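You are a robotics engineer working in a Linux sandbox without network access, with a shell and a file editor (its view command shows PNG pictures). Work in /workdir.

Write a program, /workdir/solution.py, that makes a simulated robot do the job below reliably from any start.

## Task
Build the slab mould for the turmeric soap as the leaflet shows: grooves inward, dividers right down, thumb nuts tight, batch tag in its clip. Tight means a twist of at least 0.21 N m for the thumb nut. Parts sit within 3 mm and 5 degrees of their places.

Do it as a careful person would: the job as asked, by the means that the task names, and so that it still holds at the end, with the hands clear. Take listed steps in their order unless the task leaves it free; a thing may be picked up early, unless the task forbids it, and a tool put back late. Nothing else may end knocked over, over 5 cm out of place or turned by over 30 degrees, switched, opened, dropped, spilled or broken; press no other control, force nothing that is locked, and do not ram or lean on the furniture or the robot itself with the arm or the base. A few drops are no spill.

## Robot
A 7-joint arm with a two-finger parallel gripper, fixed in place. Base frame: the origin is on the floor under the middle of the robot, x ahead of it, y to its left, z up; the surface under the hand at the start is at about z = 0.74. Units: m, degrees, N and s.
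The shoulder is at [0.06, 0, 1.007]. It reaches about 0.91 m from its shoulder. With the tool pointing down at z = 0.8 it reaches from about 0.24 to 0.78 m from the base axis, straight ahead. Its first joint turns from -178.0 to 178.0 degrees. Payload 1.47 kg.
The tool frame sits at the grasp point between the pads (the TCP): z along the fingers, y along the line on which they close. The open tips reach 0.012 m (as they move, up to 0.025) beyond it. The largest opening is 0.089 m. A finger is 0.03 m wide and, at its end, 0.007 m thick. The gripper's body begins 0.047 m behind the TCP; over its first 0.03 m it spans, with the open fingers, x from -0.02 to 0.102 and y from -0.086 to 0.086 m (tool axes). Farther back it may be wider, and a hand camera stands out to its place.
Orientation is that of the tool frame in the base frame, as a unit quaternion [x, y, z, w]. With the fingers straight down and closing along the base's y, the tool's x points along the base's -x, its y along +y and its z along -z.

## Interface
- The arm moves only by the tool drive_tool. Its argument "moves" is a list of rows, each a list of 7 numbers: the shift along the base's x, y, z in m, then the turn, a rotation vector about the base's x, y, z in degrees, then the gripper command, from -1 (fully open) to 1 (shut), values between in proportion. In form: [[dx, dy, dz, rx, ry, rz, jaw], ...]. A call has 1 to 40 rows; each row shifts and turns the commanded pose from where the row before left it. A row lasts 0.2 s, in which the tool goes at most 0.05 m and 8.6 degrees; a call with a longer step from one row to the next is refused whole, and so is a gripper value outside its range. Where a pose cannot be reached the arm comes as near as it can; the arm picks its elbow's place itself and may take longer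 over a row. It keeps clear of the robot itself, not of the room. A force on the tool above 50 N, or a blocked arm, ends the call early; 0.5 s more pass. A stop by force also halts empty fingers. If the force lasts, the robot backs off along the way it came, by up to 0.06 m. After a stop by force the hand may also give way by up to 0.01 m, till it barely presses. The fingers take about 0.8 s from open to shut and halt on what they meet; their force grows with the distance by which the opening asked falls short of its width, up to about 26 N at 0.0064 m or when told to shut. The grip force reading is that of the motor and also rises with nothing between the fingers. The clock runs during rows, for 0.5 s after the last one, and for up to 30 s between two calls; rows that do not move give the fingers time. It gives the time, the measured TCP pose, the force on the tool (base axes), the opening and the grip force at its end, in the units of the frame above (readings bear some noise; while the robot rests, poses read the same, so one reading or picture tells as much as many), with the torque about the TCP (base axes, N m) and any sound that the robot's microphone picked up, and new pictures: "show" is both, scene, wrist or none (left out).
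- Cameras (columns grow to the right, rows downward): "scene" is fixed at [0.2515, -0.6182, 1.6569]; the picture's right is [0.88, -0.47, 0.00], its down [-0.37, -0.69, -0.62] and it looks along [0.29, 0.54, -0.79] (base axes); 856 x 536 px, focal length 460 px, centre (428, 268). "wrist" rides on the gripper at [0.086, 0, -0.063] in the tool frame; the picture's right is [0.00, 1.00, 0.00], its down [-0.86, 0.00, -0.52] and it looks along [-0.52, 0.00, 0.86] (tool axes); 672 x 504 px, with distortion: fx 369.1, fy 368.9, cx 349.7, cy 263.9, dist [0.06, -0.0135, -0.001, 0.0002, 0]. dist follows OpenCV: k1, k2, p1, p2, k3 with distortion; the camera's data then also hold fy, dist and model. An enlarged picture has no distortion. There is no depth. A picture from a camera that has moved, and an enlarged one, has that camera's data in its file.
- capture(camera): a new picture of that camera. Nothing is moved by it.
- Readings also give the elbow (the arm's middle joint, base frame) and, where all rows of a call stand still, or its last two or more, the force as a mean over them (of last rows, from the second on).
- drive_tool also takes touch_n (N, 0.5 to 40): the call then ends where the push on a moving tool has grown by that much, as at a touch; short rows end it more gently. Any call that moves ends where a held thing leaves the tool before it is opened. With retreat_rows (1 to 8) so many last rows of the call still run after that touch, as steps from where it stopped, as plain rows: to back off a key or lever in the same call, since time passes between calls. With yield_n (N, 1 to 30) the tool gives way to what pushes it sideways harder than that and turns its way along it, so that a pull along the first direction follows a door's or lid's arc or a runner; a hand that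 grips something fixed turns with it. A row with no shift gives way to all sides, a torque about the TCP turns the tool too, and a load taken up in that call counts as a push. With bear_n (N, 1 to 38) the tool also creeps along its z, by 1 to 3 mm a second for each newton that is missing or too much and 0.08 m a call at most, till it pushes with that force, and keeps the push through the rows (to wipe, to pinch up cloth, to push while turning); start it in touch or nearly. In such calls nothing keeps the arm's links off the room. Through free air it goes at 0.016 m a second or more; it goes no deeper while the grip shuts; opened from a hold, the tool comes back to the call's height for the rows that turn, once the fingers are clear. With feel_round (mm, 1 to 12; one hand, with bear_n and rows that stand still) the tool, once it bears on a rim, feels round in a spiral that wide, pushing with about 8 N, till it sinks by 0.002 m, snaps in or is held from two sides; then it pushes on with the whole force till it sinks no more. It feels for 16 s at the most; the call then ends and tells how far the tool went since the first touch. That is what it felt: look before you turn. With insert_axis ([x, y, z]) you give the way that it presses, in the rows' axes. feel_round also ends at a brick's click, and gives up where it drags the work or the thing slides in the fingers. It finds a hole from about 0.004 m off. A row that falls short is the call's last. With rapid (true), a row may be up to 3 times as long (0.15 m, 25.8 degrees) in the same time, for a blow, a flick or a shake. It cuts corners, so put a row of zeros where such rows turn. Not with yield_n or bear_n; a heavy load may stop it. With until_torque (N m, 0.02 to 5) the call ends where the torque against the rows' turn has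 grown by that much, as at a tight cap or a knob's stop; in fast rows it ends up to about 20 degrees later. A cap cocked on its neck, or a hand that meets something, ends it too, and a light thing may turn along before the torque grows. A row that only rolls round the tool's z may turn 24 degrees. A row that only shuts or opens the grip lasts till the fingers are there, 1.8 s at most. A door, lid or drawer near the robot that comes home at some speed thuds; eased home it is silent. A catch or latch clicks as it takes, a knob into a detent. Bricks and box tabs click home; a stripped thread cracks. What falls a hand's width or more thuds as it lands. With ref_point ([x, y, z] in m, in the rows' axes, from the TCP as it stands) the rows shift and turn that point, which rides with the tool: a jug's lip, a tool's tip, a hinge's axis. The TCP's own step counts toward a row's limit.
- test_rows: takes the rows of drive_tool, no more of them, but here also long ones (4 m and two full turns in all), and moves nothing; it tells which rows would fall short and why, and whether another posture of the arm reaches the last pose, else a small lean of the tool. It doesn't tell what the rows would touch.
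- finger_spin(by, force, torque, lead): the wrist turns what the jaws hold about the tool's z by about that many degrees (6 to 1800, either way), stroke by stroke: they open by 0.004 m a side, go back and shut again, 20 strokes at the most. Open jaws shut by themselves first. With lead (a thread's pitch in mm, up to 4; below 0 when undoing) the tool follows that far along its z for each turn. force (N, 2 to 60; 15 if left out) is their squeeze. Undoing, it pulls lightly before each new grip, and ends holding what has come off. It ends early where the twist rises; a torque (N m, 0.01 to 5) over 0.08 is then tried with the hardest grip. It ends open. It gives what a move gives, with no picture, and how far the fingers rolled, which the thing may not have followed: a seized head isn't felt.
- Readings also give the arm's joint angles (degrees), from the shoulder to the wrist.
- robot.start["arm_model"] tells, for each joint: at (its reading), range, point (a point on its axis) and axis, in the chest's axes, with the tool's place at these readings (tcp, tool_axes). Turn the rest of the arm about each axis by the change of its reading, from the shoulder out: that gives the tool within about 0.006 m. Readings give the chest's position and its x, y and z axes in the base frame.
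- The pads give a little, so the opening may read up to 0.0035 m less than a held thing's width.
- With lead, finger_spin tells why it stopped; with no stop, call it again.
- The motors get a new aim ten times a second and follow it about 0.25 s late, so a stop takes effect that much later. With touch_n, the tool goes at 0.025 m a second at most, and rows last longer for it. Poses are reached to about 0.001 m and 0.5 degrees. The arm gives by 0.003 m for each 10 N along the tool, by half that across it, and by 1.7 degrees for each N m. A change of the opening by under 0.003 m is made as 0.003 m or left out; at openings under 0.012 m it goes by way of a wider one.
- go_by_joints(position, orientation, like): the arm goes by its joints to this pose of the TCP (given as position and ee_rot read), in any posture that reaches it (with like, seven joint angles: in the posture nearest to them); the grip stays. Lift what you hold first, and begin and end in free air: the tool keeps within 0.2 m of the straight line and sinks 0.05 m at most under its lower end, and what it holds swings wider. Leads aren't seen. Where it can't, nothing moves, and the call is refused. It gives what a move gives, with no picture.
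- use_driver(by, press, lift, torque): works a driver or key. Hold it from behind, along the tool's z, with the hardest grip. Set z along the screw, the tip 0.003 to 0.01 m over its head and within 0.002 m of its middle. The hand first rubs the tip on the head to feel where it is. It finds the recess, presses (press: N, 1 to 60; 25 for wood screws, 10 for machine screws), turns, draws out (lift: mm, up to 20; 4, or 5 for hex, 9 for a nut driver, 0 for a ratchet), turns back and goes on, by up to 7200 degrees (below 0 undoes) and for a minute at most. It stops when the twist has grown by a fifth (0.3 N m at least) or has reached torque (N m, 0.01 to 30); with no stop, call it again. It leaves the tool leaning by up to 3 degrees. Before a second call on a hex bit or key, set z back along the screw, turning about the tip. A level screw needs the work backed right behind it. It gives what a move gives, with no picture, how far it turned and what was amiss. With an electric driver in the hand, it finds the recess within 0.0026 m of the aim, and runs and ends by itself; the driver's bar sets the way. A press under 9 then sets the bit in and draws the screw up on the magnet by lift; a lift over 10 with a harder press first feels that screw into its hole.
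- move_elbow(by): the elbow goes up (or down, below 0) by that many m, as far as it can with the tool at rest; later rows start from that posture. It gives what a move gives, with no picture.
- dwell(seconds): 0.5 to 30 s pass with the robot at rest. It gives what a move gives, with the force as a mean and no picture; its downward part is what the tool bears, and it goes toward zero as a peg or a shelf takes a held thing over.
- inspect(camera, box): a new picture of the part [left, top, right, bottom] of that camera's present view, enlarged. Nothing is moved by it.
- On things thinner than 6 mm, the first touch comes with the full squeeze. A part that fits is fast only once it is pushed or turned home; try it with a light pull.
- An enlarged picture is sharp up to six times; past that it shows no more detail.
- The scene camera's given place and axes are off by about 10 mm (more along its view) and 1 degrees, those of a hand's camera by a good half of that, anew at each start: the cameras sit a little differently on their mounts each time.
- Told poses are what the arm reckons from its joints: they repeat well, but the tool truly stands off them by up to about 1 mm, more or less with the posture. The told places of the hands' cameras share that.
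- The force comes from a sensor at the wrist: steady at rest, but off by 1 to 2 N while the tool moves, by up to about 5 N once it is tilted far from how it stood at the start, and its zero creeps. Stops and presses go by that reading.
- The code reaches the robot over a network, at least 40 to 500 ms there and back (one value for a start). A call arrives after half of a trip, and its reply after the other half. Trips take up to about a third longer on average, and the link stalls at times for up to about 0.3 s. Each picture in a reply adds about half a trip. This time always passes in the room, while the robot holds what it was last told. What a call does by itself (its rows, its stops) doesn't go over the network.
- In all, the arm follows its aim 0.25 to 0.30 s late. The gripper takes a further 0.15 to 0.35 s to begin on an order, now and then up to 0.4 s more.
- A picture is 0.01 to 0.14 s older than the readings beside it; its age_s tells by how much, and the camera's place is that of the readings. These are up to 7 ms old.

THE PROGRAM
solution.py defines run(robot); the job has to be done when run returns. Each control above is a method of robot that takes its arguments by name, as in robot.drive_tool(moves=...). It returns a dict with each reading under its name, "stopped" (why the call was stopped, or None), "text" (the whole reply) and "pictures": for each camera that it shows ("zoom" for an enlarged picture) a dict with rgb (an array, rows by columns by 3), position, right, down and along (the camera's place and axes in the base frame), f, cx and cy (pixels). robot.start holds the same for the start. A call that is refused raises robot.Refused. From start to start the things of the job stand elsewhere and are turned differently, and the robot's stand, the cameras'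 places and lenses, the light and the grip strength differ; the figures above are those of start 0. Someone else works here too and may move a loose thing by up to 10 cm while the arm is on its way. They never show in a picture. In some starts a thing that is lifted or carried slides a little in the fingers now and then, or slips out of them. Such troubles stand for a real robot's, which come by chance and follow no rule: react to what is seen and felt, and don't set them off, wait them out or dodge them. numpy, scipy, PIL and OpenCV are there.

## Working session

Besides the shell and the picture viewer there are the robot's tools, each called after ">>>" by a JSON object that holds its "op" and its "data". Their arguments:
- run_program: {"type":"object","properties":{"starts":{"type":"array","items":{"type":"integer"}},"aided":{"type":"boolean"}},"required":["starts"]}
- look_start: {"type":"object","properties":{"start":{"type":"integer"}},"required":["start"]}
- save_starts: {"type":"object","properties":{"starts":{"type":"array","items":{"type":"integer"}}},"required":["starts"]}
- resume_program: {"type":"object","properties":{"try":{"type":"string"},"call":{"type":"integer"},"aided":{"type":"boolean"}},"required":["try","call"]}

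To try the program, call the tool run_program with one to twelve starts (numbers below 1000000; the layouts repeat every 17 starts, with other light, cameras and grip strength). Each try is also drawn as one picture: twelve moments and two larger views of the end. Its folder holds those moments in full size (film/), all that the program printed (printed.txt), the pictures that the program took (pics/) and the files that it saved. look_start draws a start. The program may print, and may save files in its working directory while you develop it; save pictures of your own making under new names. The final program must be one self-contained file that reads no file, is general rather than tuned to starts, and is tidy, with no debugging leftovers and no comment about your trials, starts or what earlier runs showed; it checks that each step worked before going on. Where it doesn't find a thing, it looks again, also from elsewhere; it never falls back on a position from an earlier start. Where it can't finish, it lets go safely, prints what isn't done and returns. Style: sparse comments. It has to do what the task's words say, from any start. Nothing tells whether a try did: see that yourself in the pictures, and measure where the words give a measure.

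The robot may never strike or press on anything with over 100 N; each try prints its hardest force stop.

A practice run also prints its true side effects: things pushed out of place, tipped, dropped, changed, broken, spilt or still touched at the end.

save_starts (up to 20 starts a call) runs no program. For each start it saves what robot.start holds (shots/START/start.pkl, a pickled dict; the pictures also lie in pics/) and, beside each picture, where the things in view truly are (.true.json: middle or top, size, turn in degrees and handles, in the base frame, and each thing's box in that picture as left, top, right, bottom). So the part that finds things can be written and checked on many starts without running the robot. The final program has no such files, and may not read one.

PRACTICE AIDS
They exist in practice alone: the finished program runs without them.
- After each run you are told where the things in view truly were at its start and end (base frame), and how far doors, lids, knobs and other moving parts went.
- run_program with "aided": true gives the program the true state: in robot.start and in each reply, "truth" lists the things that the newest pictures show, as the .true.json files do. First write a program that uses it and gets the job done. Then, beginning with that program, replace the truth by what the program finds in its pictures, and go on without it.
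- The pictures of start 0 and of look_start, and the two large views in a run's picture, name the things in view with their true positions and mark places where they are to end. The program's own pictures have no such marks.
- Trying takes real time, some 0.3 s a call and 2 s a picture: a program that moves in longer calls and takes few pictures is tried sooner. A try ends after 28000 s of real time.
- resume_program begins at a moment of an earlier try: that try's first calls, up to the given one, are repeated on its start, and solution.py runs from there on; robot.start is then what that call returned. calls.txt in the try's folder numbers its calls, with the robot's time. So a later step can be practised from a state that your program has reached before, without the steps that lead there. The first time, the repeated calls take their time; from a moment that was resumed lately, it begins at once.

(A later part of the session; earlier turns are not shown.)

>>> {"op": "run_program", "data": {"starts": [122,125,127,129,134,135,155,160], "aided": true}}

```text
start 122: the program ran to its end; ended at 3301 s after 1353 calls; force stops 0; side effects: none; picture: runs/032_start122/film.png
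truly, at the start (base frame, m): mould base middle [0.609, 0.105, 0.786], turned -89.0 degrees; short mould wall middle [0.658, -0.265, 0.773], turned 0.0 degrees; long divider middle [0.586, 0.454, 0.773], turned -7.0 degrees; clamp bar middle [0.576, 0.373, 0.754], turned -97.0 degrees; long mould wall middle [0.542, 0.574, 0.773], turned 160.0 degrees; long mould wall middle [0.592, 0.498, 0.773], turned 173.0 degrees; long divider middle [0.581, 0.416, 0.773], turned -7.0 degrees; clamp bar middle [0.57, 0.325, 0.754], turned -97.0 degrees; short mould wall middle [0.658, -0.311, 0.773], turned 0.0 degrees; cross divider middle [0.658, -0.098, 0.773], turned 0.0 degrees; cross divider middle [0.658, -0.139, 0.773], turned 0.0 degrees; cross divider middle [0.658, -0.18, 0.773], turned 0.0 degrees; batch tag middle [0.493, -0.31, 0.789], turned 0.0 degrees; cross divider middle [0.658, -0.221, 0.773], turned 0.0 degrees; thumb nut middle [0.523, -0.098, 0.756], turned -90.0 degrees; thumb nut middle [0.452, -0.123, 0.756], turned 150.0 degrees
truly, at the end (base frame, m): mould base middle [0.609, 0.105, 0.786], turned -89.0 degrees; short mould wall middle [0.612, -0.009, 0.785], turned 2.0 degrees; long divider middle [0.636, 0.106, 0.785], turned 91.0 degrees; clamp bar middle [0.576, 0.373, 0.754], turned -97.0 degrees; long mould wall middle [0.697, 0.108, 0.785], turned 91.0 degrees; long mould wall middle [0.52, 0.103, 0.785], turned 91.0 degrees; long divider middle [0.582, 0.105, 0.785], turned 91.0 degrees; clamp bar middle [0.569, 0.321, 0.754], turned -97.0 degrees; short mould wall middle [0.607, 0.219, 0.785], turned 2.0 degrees; cross divider middle [0.609, 0.084, 0.785], turned 1.0 degrees; cross divider middle [0.627, 0.027, 0.835], turned 1.0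 degrees; cross divider middle [0.608, 0.171, 0.785], turned 2.0 degrees; batch tag middle [0.493, -0.31, 0.789], turned 0.0 degrees; cross divider middle [0.609, 0.128, 0.785], turned 2.0 degrees; thumb nut middle [0.523, -0.097, 0.756], turned -90.0 degrees; thumb nut middle [0.452, -0.122, 0.756], turned 151.0 degrees

start 125: the program ran to its end; ended at 3305 s after 1680 calls; force stops 0; side effects: none; picture: runs/032_start125/film.png
truly, at the start (base frame, m): mould base middle [0.512, 0.164, 0.786], turned -88.0 degrees; short mould wall middle [0.585, -0.221, 0.773], turned 0.0 degrees; long divider middle [0.535, 0.494, 0.773], turned 0.0 degrees; clamp bar middle [0.535, 0.412, 0.754], turned -90.0 degrees; long mould wall middle [0.535, 0.588, 0.773], turned 180.0 degrees; long mould wall middle [0.535, 0.538, 0.773], turned 180.0 degrees; long divider middle [0.535, 0.456, 0.773], turned 0.0 degrees; clamp bar middle [0.535, 0.364, 0.754], turned -90.0 degrees; short mould wall middle [0.585, -0.267, 0.773], turned 0.0 degrees; cross divider middle [0.585, -0.054, 0.773], turned 0.0 degrees; cross divider middle [0.585, -0.095, 0.773], turned 0.0 degrees; cross divider middle [0.585, -0.136, 0.773], turned 0.0 degrees; batch tag middle [0.42, -0.267, 0.789], turned 0.0 degrees; cross divider middle [0.585, -0.177, 0.773], turned 0.0 degrees; thumb nut middle [0.468, -0.042, 0.756], turned 34.0 degrees; thumb nut middle [0.376, -0.094, 0.756], turned -156.0 degrees
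truly, at the end (base frame, m): mould base middle [0.511, 0.164, 0.786], turned -88.0 degrees; short mould wall middle [0.516, 0.05, 0.785], turned 2.0 degrees; long divider middle [0.539, 0.164, 0.785], turned 92.0 degrees; clamp bar middle [0.515, 0.029, 0.816], turned -88.0 degrees; long mould wall middle [0.422, 0.161, 0.785], turned -88.0 degrees; long mould wall middle [0.6, 0.166, 0.785], turned 92.0 degrees; long divider middle [0.485, 0.163, 0.785], turned 92.0 degrees; clamp bar middle [0.506, 0.298, 0.816], turned -88.0 degrees; short mould wall middle [0.507, 0.278, 0.785], turned 2.0 degrees; cross divider middle [0.514, 0.098, 0.785], turned 2.0 degrees; cross divider middle [0.512, 0.142, 0.785], turned 2.0 degrees; cross divider middle [0.511, 0.186, 0.785], turned 2.0 degrees; batch tag middle [0.4, 0.161, 0.801], turned 92.0 degrees; cross divider middle [0.51, 0.23, 0.785], turned 2.0 degrees; thumb nut middle [0.419, 0.295, 0.835], turned 51.0 degrees; thumb nut middle [0.595, 0.301, 0.835], turned -41.0 degrees

start 127: the program ran to its end; ended at 3302 s after 1428 calls; force stops 0; side effects: none; picture: runs/032_start127/film.png
truly, at the start (base frame, m): mould base middle [0.616, 0.006, 0.786], turned -92.0 degrees; short mould wall middle [0.645, -0.395, 0.773], turned -3.0 degrees; long divider middle [0.585, 0.344, 0.773], turned 0.0 degrees; clamp bar middle [0.585, 0.262, 0.754], turned -90.0 degrees; long mould wall middle [0.585, 0.438, 0.773], turned 180.0 degrees; long mould wall middle [0.62, 0.53, 0.765], turned -19.0 degrees; long divider middle [0.585, 0.306, 0.773], turned 0.0 degrees; clamp bar middle [0.585, 0.214, 0.754], turned -90.0 degrees; short mould wall middle [0.643, -0.441, 0.773], turned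 -3.0 degrees; cross divider middle [0.653, -0.229, 0.773], turned -3.0 degrees; cross divider middle [0.651, -0.27, 0.773], turned -3.0 degrees; cross divider middle [0.649, -0.311, 0.773], turned -3.0 degrees; batch tag middle [0.478, -0.433, 0.789], turned -3.0 degrees; cross divider middle [0.647, -0.351, 0.773], turned -3.0 degrees; thumb nut middle [0.518, -0.222, 0.756], turned -93.0 degrees; thumb nut middle [0.47, -0.272, 0.756], turned -93.0 degrees
truly, at the end (base frame, m): mould base middle [0.616, 0.005, 0.786], turned -92.0 degrees; short mould wall middle [0.612, -0.109, 0.785], turned -3.0 degrees; long divider middle [0.643, 0.004, 0.785], turned 88.0 degrees; clamp bar middle [0.62, 0.14, 0.816], turned 88.0 degrees; long mould wall middle [0.527, 0.009, 0.785], turned -92.0 degrees; long mould wall middle [0.704, 0.002, 0.785], turned 88.0 degrees; long divider middle [0.59, 0.007, 0.785], turned 88.0 degrees; clamp bar middle [0.611, -0.129, 0.816], turned -93.0 degrees; short mould wall middle [0.621, 0.12, 0.785], turned 177.0 degrees; cross divider middle [0.619, 0.071, 0.785], turned -2.0 degrees; cross divider middle [0.617, 0.027, 0.785], turned -3.0 degrees; cross divider middle [0.616, -0.017, 0.785], turned -3.0 degrees; batch tag middle [0.477, -0.447, 0.789], turned -4.0 degrees; cross divider middle [0.614, -0.061, 0.785], turned -3.0 degrees; thumb nut middle [0.615, -0.136, 0.773], turned -111.0 degrees; thumb nut middle [0.709, 0.136, 0.835], turned -88.0 degrees

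start 129: the program ran to its end; ended at 3302 s after 1514 calls; force stops 0; side effects: none; picture: runs/032_start129/film.png
truly, at the start (base frame, m): mould base middle [0.46, 0.109, 0.786], turned -93.0 degrees; short mould wall middle [0.558, -0.289, 0.773], turned 9.0 degrees; long divider middle [0.485, 0.444, 0.773], turned 0.0 degrees; clamp bar middle [0.485, 0.362, 0.754], turned -90.0 degrees; long mould wall middle [0.506, 0.631, 0.769], turned 155.0 degrees; long mould wall middle [0.485, 0.488, 0.773], turned 180.0 degrees; long divider middle [0.485, 0.406, 0.773], turned 0.0 degrees; clamp bar middle [0.485, 0.314, 0.754], turned -90.0 degrees; short mould wall middle [0.565, -0.334, 0.773], turned 9.0 degrees; cross divider middle [0.533, -0.123, 0.773], turned 9.0 degrees; cross divider middle [0.539, -0.164, 0.773], turned 9.0 degrees; cross divider middle [0.545, -0.205, 0.773], turned 9.0 degrees; batch tag middle [0.402, -0.359, 0.789], turned 9.0 degrees; cross divider middle [0.551, -0.245, 0.773], turned 9.0 degrees; thumb nut middle [0.399, -0.144, 0.756], turned -81.0 degrees; thumb nut middle [0.352, -0.171, 0.756], turned -88.0 degrees
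truly, at the end (base frame, m): mould base middle [0.46, 0.109, 0.786], turned -93.0 degrees; short mould wall middle [0.455, -0.005, 0.785], turned -3.0 degrees; long divider middle [0.488, 0.108, 0.785], turned 87.0 degrees; clamp bar middle [0.467, 0.241, 0.816], turned -93.0 degrees; long mould wall middle [0.548, 0.105, 0.785], turned 87.0 degrees; long mould wall middle [0.372, 0.113, 0.785], turned -93.0 degrees; long divider middle [0.434, 0.11, 0.785], turned 87.0 degrees; clamp bar middle [0.453, -0.025, 0.816], turned 87.0 degrees; short mould wall middle [0.467, 0.223, 0.785], turned -3.0 degrees; cross divider middle [0.462, 0.131, 0.785], turned -3.0 degrees; cross divider middle [0.464, 0.175, 0.785], turned -3.0 degrees; cross divider middle [0.46, 0.087, 0.785], turned -3.0 degrees; batch tag middle [0.474, 0.266, 0.781], turned 177.0 degrees; cross divider middle [0.457, 0.044, 0.785], turned -3.0 degrees; thumb nut middle [0.378, 0.247, 0.835], turned 91.0 degrees; thumb nut middle [0.541, -0.03, 0.835], turned -88.0 degrees

start 134: the program ran to its end; ended at 1771 s after 1141 calls; force stops 0; side effects: none; picture: runs/032_start134/film.png
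truly, at the start (base frame, m): mould base middle [0.523, 0.161, 0.786], turned -93.0 degrees; short mould wall middle [0.599, -0.239, 0.773], turned -2.0 degrees; long divider middle [0.542, 0.519, 0.773], turned 0.0 degrees; clamp bar middle [0.542, 0.437, 0.754], turned -90.0 degrees; long mould wall middle [0.542, 0.613, 0.773], turned 180.0 degrees; long mould wall middle [0.542, 0.563, 0.773], turned 180.0 degrees; long divider middle [0.542, 0.481, 0.773], turned 0.0 degrees; clamp bar middle [0.542, 0.389, 0.754], turned -90.0 degrees; short mould wall middle [0.598, -0.285, 0.773], turned -2.0 degrees; cross divider middle [0.605, -0.072, 0.773], turned -2.0 degrees; cross divider middle [0.604, -0.113, 0.773], turned -2.0 degrees; cross divider middle [0.602, -0.154, 0.773], turned -2.0 degrees; batch tag middle [0.433, -0.279, 0.789], turned -2.0 degrees; cross divider middle [0.601, -0.195, 0.773], turned -2.0 degrees; thumb nut middle [0.471, -0.067, 0.756], turned -92.0 degrees; thumb nut middle [0.365, -0.086, 0.748], turned -14.0 degrees
truly, at the end (base frame, m): mould base middle [0.523, 0.161, 0.786], turned -93.0 degrees; short mould wall middle [0.518, 0.048, 0.785], turned -3.0 degrees; long divider middle [0.551, 0.161, 0.785], turned 87.0 degrees; long mould wall middle [0.435, 0.167, 0.785], turned -93.0 degrees; long mould wall middle [0.612, 0.157, 0.785], turned -93.0 degrees; long divider middle [0.497, 0.163, 0.785], turned 87.0 degrees; clamp bar middle [0.545, 0.379, 0.754], turned -88.0 degrees; short mould wall middle [0.531, 0.276, 0.785], turned 177.0 degrees; cross divider middle [0.52, 0.096, 0.785], turned -3.0 degrees; cross divider middle [0.524, 0.14, 0.785], turned -3.0 degrees; cross divider middle [0.57, -0.027, 0.746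], turned -3.0 degrees; batch tag middle [0.433, -0.279, 0.789], turned -2.0 degrees; cross divider middle [0.525, 0.184, 0.785], turned -3.0 degrees; thumb nut middle [0.471, -0.067, 0.756], turned -92.0 degrees; thumb nut middle [0.365, -0.086, 0.748], turned -14.0 degrees; thumb nut middle [0.482, -0.186, 0.756], turned -5.0 degrees

start 135: the program ran to its end; ended at 3307 s after 1556 calls; force stops 0; side effects: none; picture: runs/032_start135/film.png
truly, at the start (base frame, m): mould base middle [0.541, 0.048, 0.786], turned -88.0 degrees; short mould wall middle [0.606, -0.331, 0.773], turned 1.0 degrees; long divider middle [0.536, 0.403, 0.773], turned -5.0 degrees; clamp bar middle [0.528, 0.322, 0.754], turned -95.0 degrees; long mould wall middle [0.56, 0.558, 0.749], turned 175.0 degrees; long mould wall middle [0.54, 0.447, 0.773], turned 175.0 degrees; long divider middle [0.532, 0.365, 0.773], turned -5.0 degrees; clamp bar middle [0.524, 0.274, 0.754], turned -95.0 degrees; short mould wall middle [0.606, -0.377, 0.773], turned 1.0 degrees; cross divider middle [0.604, -0.164, 0.773], turned 1.0 degrees; cross divider middle [0.604, -0.205, 0.773], turned 1.0 degrees; cross divider middle [0.605, -0.246, 0.773], turned 1.0 degrees; batch tag middle [0.441, -0.378, 0.789], turned 1.0 degrees; cross divider middle [0.605, -0.287, 0.773], turned 1.0 degrees; thumb nut middle [0.469, -0.165, 0.756], turned -89.0 degrees; thumb nut middle [0.369, -0.189, 0.748], turned -54.0 degrees
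truly, at the end (base frame, m): mould base middle [0.541, 0.048, 0.786], turned -88.0 degrees; short mould wall middle [0.539, 0.162, 0.785], turned -178.0 degrees; long divider middle [0.569, 0.048, 0.785], turned 92.0 degrees; clamp bar middle [0.536, 0.182, 0.816], turned -88.0 degrees; long mould wall middle [0.453, 0.044, 0.785], turned -88.0 degrees; long mould wall middle [0.63, 0.05, 0.785], turned 92.0 degrees; long divider middle [0.515, 0.046, 0.785], turned 92.0 degrees; clamp bar middle [0.526, 0.232, 0.761], turned -95.0 degrees; short mould wall middle [0.545, -0.067, 0.785], turned 2.0 degrees; cross divider middle [0.542, 0.025, 0.785], turned 2.0 degrees; cross divider middle [0.54, 0.113, 0.785], turned 2.0 degrees; cross divider middle [0.541, 0.07, 0.785], turned 2.0 degrees; batch tag middle [0.441, -0.379, 0.789], turned 1.0 degrees; cross divider middle [0.544, -0.019, 0.785], turned 2.0 degrees; thumb nut middle [0.469, -0.166, 0.756], turned -89.0 degrees; thumb nut middle [0.369, -0.189, 0.748], turned -54.0 degrees

start 155: the program ran to its end; ended at 3305 s after 1650 calls; force stops 0; side effects: slab nut3 on the floor; picture: runs/032_start155/film.png
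truly, at the start (base frame, m): mould base middle [0.554, -0.002, 0.786], turned -87.0 degrees; short mould wall middle [0.606, -0.394, 0.773], turned 2.0 degrees; long divider middle [0.527, 0.357, 0.773], turned 1.0 degrees; clamp bar middle [0.529, 0.275, 0.754], turned -89.0 degrees; long mould wall middle [0.546, 0.522, 0.77], turned -21.0 degrees; long mould wall middle [0.39, 0.22, 0.773], turned -90.0 degrees; long divider middle [0.528, 0.319, 0.773], turned 1.0 degrees; clamp bar middle [0.53, 0.227, 0.754], turned -89.0 degrees; short mould wall middle [0.608, -0.44, 0.773], turned 2.0 degrees; cross divider middle [0.601, -0.227, 0.773], turned 2.0 degrees; cross divider middle [0.602, -0.268, 0.773], turned 2.0 degrees; cross divider middle [0.604, -0.309, 0.773], turned 2.0 degrees; batch tag middle [0.443, -0.446, 0.789], turned 2.0 degrees; cross divider middle [0.605, -0.35, 0.773], turned 2.0 degrees; thumb nut middle [0.466, -0.232, 0.756], turned -88.0 degrees; thumb nut middle [0.371, -0.262, 0.751], turned 113.0 degrees
truly, at the end (base frame, m): mould base middle [0.554, -0.001, 0.786], turned -87.0 degrees; short mould wall middle [0.55, 0.113, 0.785], turned -177.0 degrees; long divider middle [0.582, 0.0, 0.785], turned -87.0 degrees; clamp bar middle [0.561, -0.134, 0.816], turned -87.0 degrees; long mould wall middle [0.465, -0.005, 0.785], turned -87.0 degrees; long mould wall middle [0.642, 0.004, 0.785], turned 93.0 degrees; long divider middle [0.528, -0.002, 0.785], turned -88.0 degrees; clamp bar middle [0.549, 0.132, 0.816], turned -88.0 degrees; short mould wall middle [0.559, -0.115, 0.785], turned 3.0 degrees; cross divider middle [0.552, 0.065, 0.785], turned 3.0 degrees; cross divider middle [0.557, -0.067, 0.785], turned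 -177.0 degrees; cross divider middle [0.553, 0.021, 0.785], turned 3.0 degrees; batch tag middle [0.443, -0.446, 0.789], turned 2.0 degrees; cross divider middle [0.555, -0.023, 0.785], turned 3.0 degrees; thumb nut middle [0.636, 0.137, 0.835], turned -83.0 degrees; thumb nut middle [0.46, 0.129, 0.835], turned 51.0 degrees

start 160: the program ran to its end; ended at 3204 s after 1879 calls; force stops 0; side effects: none; picture: runs/032_start160/film.png
truly, at the start (base frame, m): mould base middle [0.403, 0.351, 0.786], turned -47.0 degrees; short mould wall middle [0.724, 0.103, 0.773], turned 42.0 degrees; long divider middle [0.17, 0.586, 0.773], turned 45.0 degrees; clamp bar middle [0.228, 0.528, 0.754], turned -45.0 degrees; long mould wall middle [0.077, 0.763, 0.765], turned -123.0 degrees; long mould wall middle [0.139, 0.617, 0.773], turned -135.0 degrees; long divider middle [0.197, 0.559, 0.773], turned 45.0 degrees; clamp bar middle [0.262, 0.494, 0.754], turned -45.0 degrees; short mould wall middle [0.755, 0.068, 0.773], turned 42.0 degrees; cross divider middle [0.613, 0.227, 0.773], turned 42.0 degrees; cross divider middle [0.64, 0.197, 0.773], turned 42.0 degrees; cross divider middle [0.668, 0.166, 0.773], turned 42.0 degrees; batch tag middle [0.631, -0.041, 0.789], turned 42.0 degrees; cross divider middle [0.695, 0.135, 0.773], turned 42.0 degrees; thumb nut middle [0.512, 0.138, 0.756], turned -48.0 degrees; thumb nut middle [0.534, 0.089, 0.756], turned 115.0 degrees
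truly, at the end (base frame, m): mould base middle [0.399, 0.348, 0.786], turned -45.0 degrees; short mould wall middle [0.48, 0.268, 0.785], turned 45.0 degrees; long divider middle [0.418, 0.367, 0.785], turned 135.0 degrees; clamp bar middle [0.304, 0.443, 0.823], turned -45.0 degrees; long mould wall middle [0.337, 0.285, 0.785], turned -45.0 degrees; long mould wall middle [0.462, 0.411, 0.785], turned 135.0 degrees; long divider middle [0.38, 0.329, 0.785], turned 135.0 degrees; clamp bar middle [0.244, 0.48, 0.787], turned 19.0 degrees; short mould wall middle [0.319, 0.428, 0.785], turned 45.0 degrees; cross divider middle [0.353, 0.395, 0.785], turned 45.0 degrees; cross divider middle [0.383, 0.364, 0.785], turned 45.0 degrees; cross divider middle [0.414, 0.333, 0.785], turned 45.0 degrees; batch tag middle [0.629, -0.038, 0.789], turned 42.0 degrees; cross divider middle [0.445, 0.301, 0.785], turned 45.0 degrees; thumb nut middle [0.509, 0.14, 0.756], turned -48.0 degrees; thumb nut middle [0.531, 0.092, 0.756], turned 115.0 degrees
```

```bash
cd /workdir; python dev/sum.py 032 | cut -c1-620
```

```text
032_start122 L3 RuntimeError: dev time limit | worst 1.5 BAD 4 ['cross divider [-0. 45.  0.]', 'clamp bar [-36.  83. -62.]'] | minchk 0.93 | fd:DROP rearr:lw fd:DROP [the short wall is not where it was thought to be]x2 rearr:sw fd:DROP rearr:ld fd:DROP [no cross divider is in sight]x6
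032_start125 L6 RuntimeError: dev time limit | worst 1.4 | minchk 0.91 | :refused fd:DROP fd:refusedx4 rearr:lw [the fingers met something] rl:refusedx4 rearr:lw rl:refused [the fingers met something] rl:refusedx2 rearr:lw [the fingers met something] rl:refusedx4 rearr:lw rl:refused [the fingers met something] rl:refusedx2 rearr:lw [the fingers met something] rl:refusedx4 rearr:lw rl:refused [the fingers met something] rl:refusedx4 rearr:lw rl:refusedx2 rearr:lw fd:DROP fd:refused rearr:s
032_start127 L8 RuntimeError: dev time limit | worst 1.5 BAD 1 ['batch tag [457. -13. -12.]'] | minchk 0.92 | fd:DROP rearr:lwx2 fd:DROP [the fingers missed the short wall]x4 rearr:sw fd:DROP rearr:ld fd:DROPx2 rearr:cb [the clamp bar is not where it was thought to be] fd:DROP tn:felt [no thumb nut is in sight]x2
032_start129 L10 RuntimeError: dev time limit | worst 1.8 BAD 1 ['batch tag [-158.  116.  -20.]'] | minchk 0.94 | :refused fd:DROP fd:refused [the long wall is not where it was thought to be] fd:refused [the long wall is not where it was thought to be] fd:refused [the long wall is not where it was thought to be] fd:refused rearr:lw fd:DROP fd:refused rearr:sw fd:DROP fd:refused rearr:ldx2 fd:DROP fd:refused fd:DROP fd:refused fd:DROP fd:refused tn:felt fd:DROP fd:refused rearr:bt rb:DROP rb:refused rearr:bt [the fingers missed t
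032_start134 L15 <run_path>.Trouble: there is no way to take the cross divider | worst 2.4 BAD 4 ['cross divider [  1. -43.   0.]', 'clamp bar [ 11.  85. -62.]'] | minchk 0.90 | :refused lw:refusedx2 fd:DROP fd:refused rearr:lw fd:DROP fd:refused fd:DROP fd:refused rearr:ld cd:backx5 [the cross divider does not go in] cd:refused fd:DROP fd:refused cd:back rearr:cd [there is no way to take the cross divider] rc:refused rearr:cd [there is no way to take the cross divider] rc:refused rearr:cd [there is no way to take the cross divider] rc:refused rearr:cd [there is no way to take the cross divi
032_start135 L16 RuntimeError: dev time limit | worst 2.0 BAD 2 ['clamp bar [ -0. 268.  -0.]', 'batch tag [423.  -5. -12.]'] | minchk 0.92 | rearr:lw fd:DROP [the fingers met something]x5 rearr:sw fd:DROPx3 [no clamp bar is in sight]x6
032_start155 L2 RuntimeError: dev time limit | worst 2.2 BAD 1 ['batch tag [439. -24. -12.]'] | minchk 0.90 | fd:DROP rearr:lw fd:DROP rearr:swx2 fd:DROP rearr:ld cd:backx5 [the cross divider does not go in] fd:DROP rearr:cdx4 [there is no way to take the cross divider] rearr:cd rc:DROP rearr:cd fd:DROP rearr:tn tn:felt rearr:tn fd:DROP [no thumb nut is in sight]x2
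032_start160 L7 <run_path>.Trouble: a clamp bar does not stay in its place | worst 0.9 BAD 3 ['clamp bar [0. 0. 7.]', 'clamp bar [  0. 268.   7.]'] | minchk 0.50 | fd:DROP rearr:lw [the fingers missed the long wall] rearr:lw [the long wall is not where it was thought to be] rearr:lw lw:DROP adopt:lw fd:DROP rearr:sw fd:DROP cd:backx2 fd:DROPx2 cb:back cb:recheck cb:notin cb:recheck cb:notin cb:recheck cb:notin cb:recheck cb:notin cb:recheck cb:notin cb:recheck cb:notin cb:recheck cb:notin cb:recheck cb:notin cb:recheck cb:notin cb:recheck cb:notin cb:recheck cb:notin cb:back cb
```

```bash
cd /workdir
for r in 032_start134 032_start155; do grep -n -E "^# " runs/$r/log.txt | awk -F: '{n++; print n, $2}' | cut -c1-60 | grep -E "divider" | head -9 | tr '\n' ';'; echo; done; awk '/^# cross divider/{n++} n==1' runs/032_start134/log.txt | head -5 | cut -c1-170;  awk '/BACK OUT/{b++} /^# cross divider/{buf=""} {buf=buf"\n"$0} b==2{print buf; exit}' runs/032_start134/log.txt | grep -v -E "stop:|refused|^ +\[" | sed -E 's/ +/ /g' | tr '\n' '|' | cut -c1-3000
```

```text
10 # long divider [-323.1    1.9   12.8] [ -0.1 -13.8  99. ];11 # long divider [-358.8   -0.    12.7] [ -0.2   0.1 100. ];12 # forced drop long divider 6;13 # rearrange long divider [(array([-221. ,   22.3,    1.9];14 # long divider [-43.6   0.9  51.5] [ -0.1 100.   -0. ] co;15 # cross divider [227.9  94.1  13.3] [ -0.2  -0.2 100. ] c;16 # cross divider [227.8  97.1  13.4] [ -0.2  -0.2 100. ] c;17 # cross divider [268.8  94.9  13.2] [ -0.1  -0.1 100. ] c;18 # cross divider [309.8  95.6  13.1] [ -0.1   0.  100. ] c;
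12 # long divider [-321.   -11.    12.3] [  0.    0.6 100. ];13 # long divider [-358.8  -10.    12.1] [ -0.1   0.3 100. ];14 # forced drop long divider 5;15 # rearrange long divider [(array([-249.4,  -10.9,    1.2];16 # long divider [-44.    1.1  51.6] [ -0.2 100.   -0.7] co;17 # cross divider [227.4  36.7  13.1] [  0.1  -0.2 100. ] c;18 # cross divider [227.7  43.1  13.2] [  0.1   0.  100. ] c;19 # cross divider [266.2  35.7  13.1] [  0.1 -13.9  99. ] c;20 # forced drop cross divider 5;
# cross divider [227.9  94.1  13.3] [ -0.2  -0.2 100. ] cost 0.52 G [-1.4  0.  16. ] z [ 17.4  -0.  -98.5] 811s
   [109 locate 817s]
   locate 0.88 94 [-6.7 -0.6  0.   0.   0.   0.1]
   gripped 4.1 short 0.0
   [110 pick 825s]
|# cross divider [227.9 94.1 13.3] [ -0.2 -0.2 100. ] cost 0.52 G [-1.4 0. 16. ] z [ 17.4 -0. -98.5] 811s| locate 0.88 94 [-6.7 -0.6 0. 0. 0. 0.1]| gripped 4.1 short 0.0| in hand [87.3] 0.87 [ 4.6 0.1 0.1 0. 0. -0.1]| in hand [80. 76.2 75.4 50.7 55.7] 0.80 [ 0.1 -0.2 0.1 0. 0. 0. ]| mould 0.89 1072 [-0.1 -0.1 -0.1 -0. 0. 0.1]| lower [ 0.8 0.5 -0.1 0.1 0. 0. ]| lower [0. 0.1 0.1 0.1 0. 0. ]| lower [ 1.2 0.6 3.4 -0.2 -0.8 -0. ]| load 5.3 0.34| load 5.3 0.31| load 5.1 0.34| load 4.8 0.33| BACK OUT| in hand [60.1 79.4 46.7 43.1 47.6] 0.85 [2.8 0.1 5. 0. 3. 0.1]| mould 0.84 1074 [-0. 0. 0.2 -0. 0. 0. ]| in hand [83. 80.1 77.4 46.6 49.9] 0.83 [-0.6 0. 0. 0. 0. 0. ]| mould 0.89 1008 [ 0.2 0.1 -0.2 -0. 0. -0. ]| lower [-0.2 -0.3 -0.1 -0.3 -0. -0.2]| lower [ 0.2 -0.3 -0.6 -0.2 -0. 0.2]| lower [ 1. 0.2 2. 0.1 -0.7 0.2]| load 2.9 0.22| load 4.7 0.33| load 4.7 0.28| load 4.5 0.28| BACK OUT|
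```

```bash
cd /workdir; ls; ls dev src; wc -l src/*; cat dev/mk.sh
```

```text
__pycache__
all.txt
dev
pics
runs
shots
solution.py
src
start0
dev:
cal.pkl
cal0.py
crop.py
e2.py
e3.py
e4.py
ed.py
final_027.py
harness.py
job0.py
job1.py
job2.py
kin.py
lay.py
layouts.pkl
lib.py
meas.py
meas2.py
mini.py
mk.sh
mont.py
old
prelude.py
run_all.py
run_drag.py
run_drop.py
run_elbow.py
run_lever.py
run_nut.py
run_resume.py
run_spin.py
run_survey.py
run_tag.py
seg.sh
show.py
src_018
src_026
st.py
stages.py
state
sum.py
t1.py
t10.py
t11.py
t12.py
t13.py
t14.py
t15.py
t16.py
t17.py
t18.py
t19.py
t2.py
t20.py
t21.py
t3.py
t4.py
t5.py
t6.py
t7.py
t8.py
t9.py
want.txt

src:
a_base.py
b_arm.py
c_shapes.py
d_edges.py
e_find.py
f_plan.py
g_job.py
h_build.py
i_run.py
   89 src/a_base.py
  156 src/b_arm.py
  183 src/c_shapes.py
  223 src/d_edges.py
  306 src/e_find.py
  187 src/f_plan.py
  212 src/g_job.py
  576 src/h_build.py
   17 src/i_run.py
 1949 total
#!/bin/bash
# mk.sh NAME: dev build (reads its harness from dev/); mk.sh final: the tidy program
cd /workdir
if [ "$1" = final ]; then
  cat src/*.py | grep -v '# dev$' | cat -s | python -c "
import sys,re
s=sys.stdin.read()
s=re.sub(r'\n\n+(?=(def |class |# ------------------------------------------------------------+ ))','\n\n\n',s)
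s=re.sub(r'(?m)^(# -{60,} .*)\n\n+',r'\1\n\n',s)
out=[];top=False
for blk in re.split(r'(\n\n+)',s):
    if blk.strip():
        if top and re.match(r'[A-Z_]',blk): out[-1]='\n\n\n'
        last=[l for l in blk.split('\n') if l and not l[0].isspace()]
        if last: top=last[-1].startswith(('def ','class '))
    out.append(blk)
sys.stdout.write(''.join(out).rstrip()+'\n')" > solution.py
else
  cat src/*.py > solution.py
  cat dev/prelude.py dev/run_${1:-all}.py > dev/harness.py
  echo "exec(compile(open('/workdir/dev/harness.py').read(), 'harness', 'exec'))" >> solution.py
fi
python -m py_compile solution.py && echo built $(wc -l < solution.py)
```

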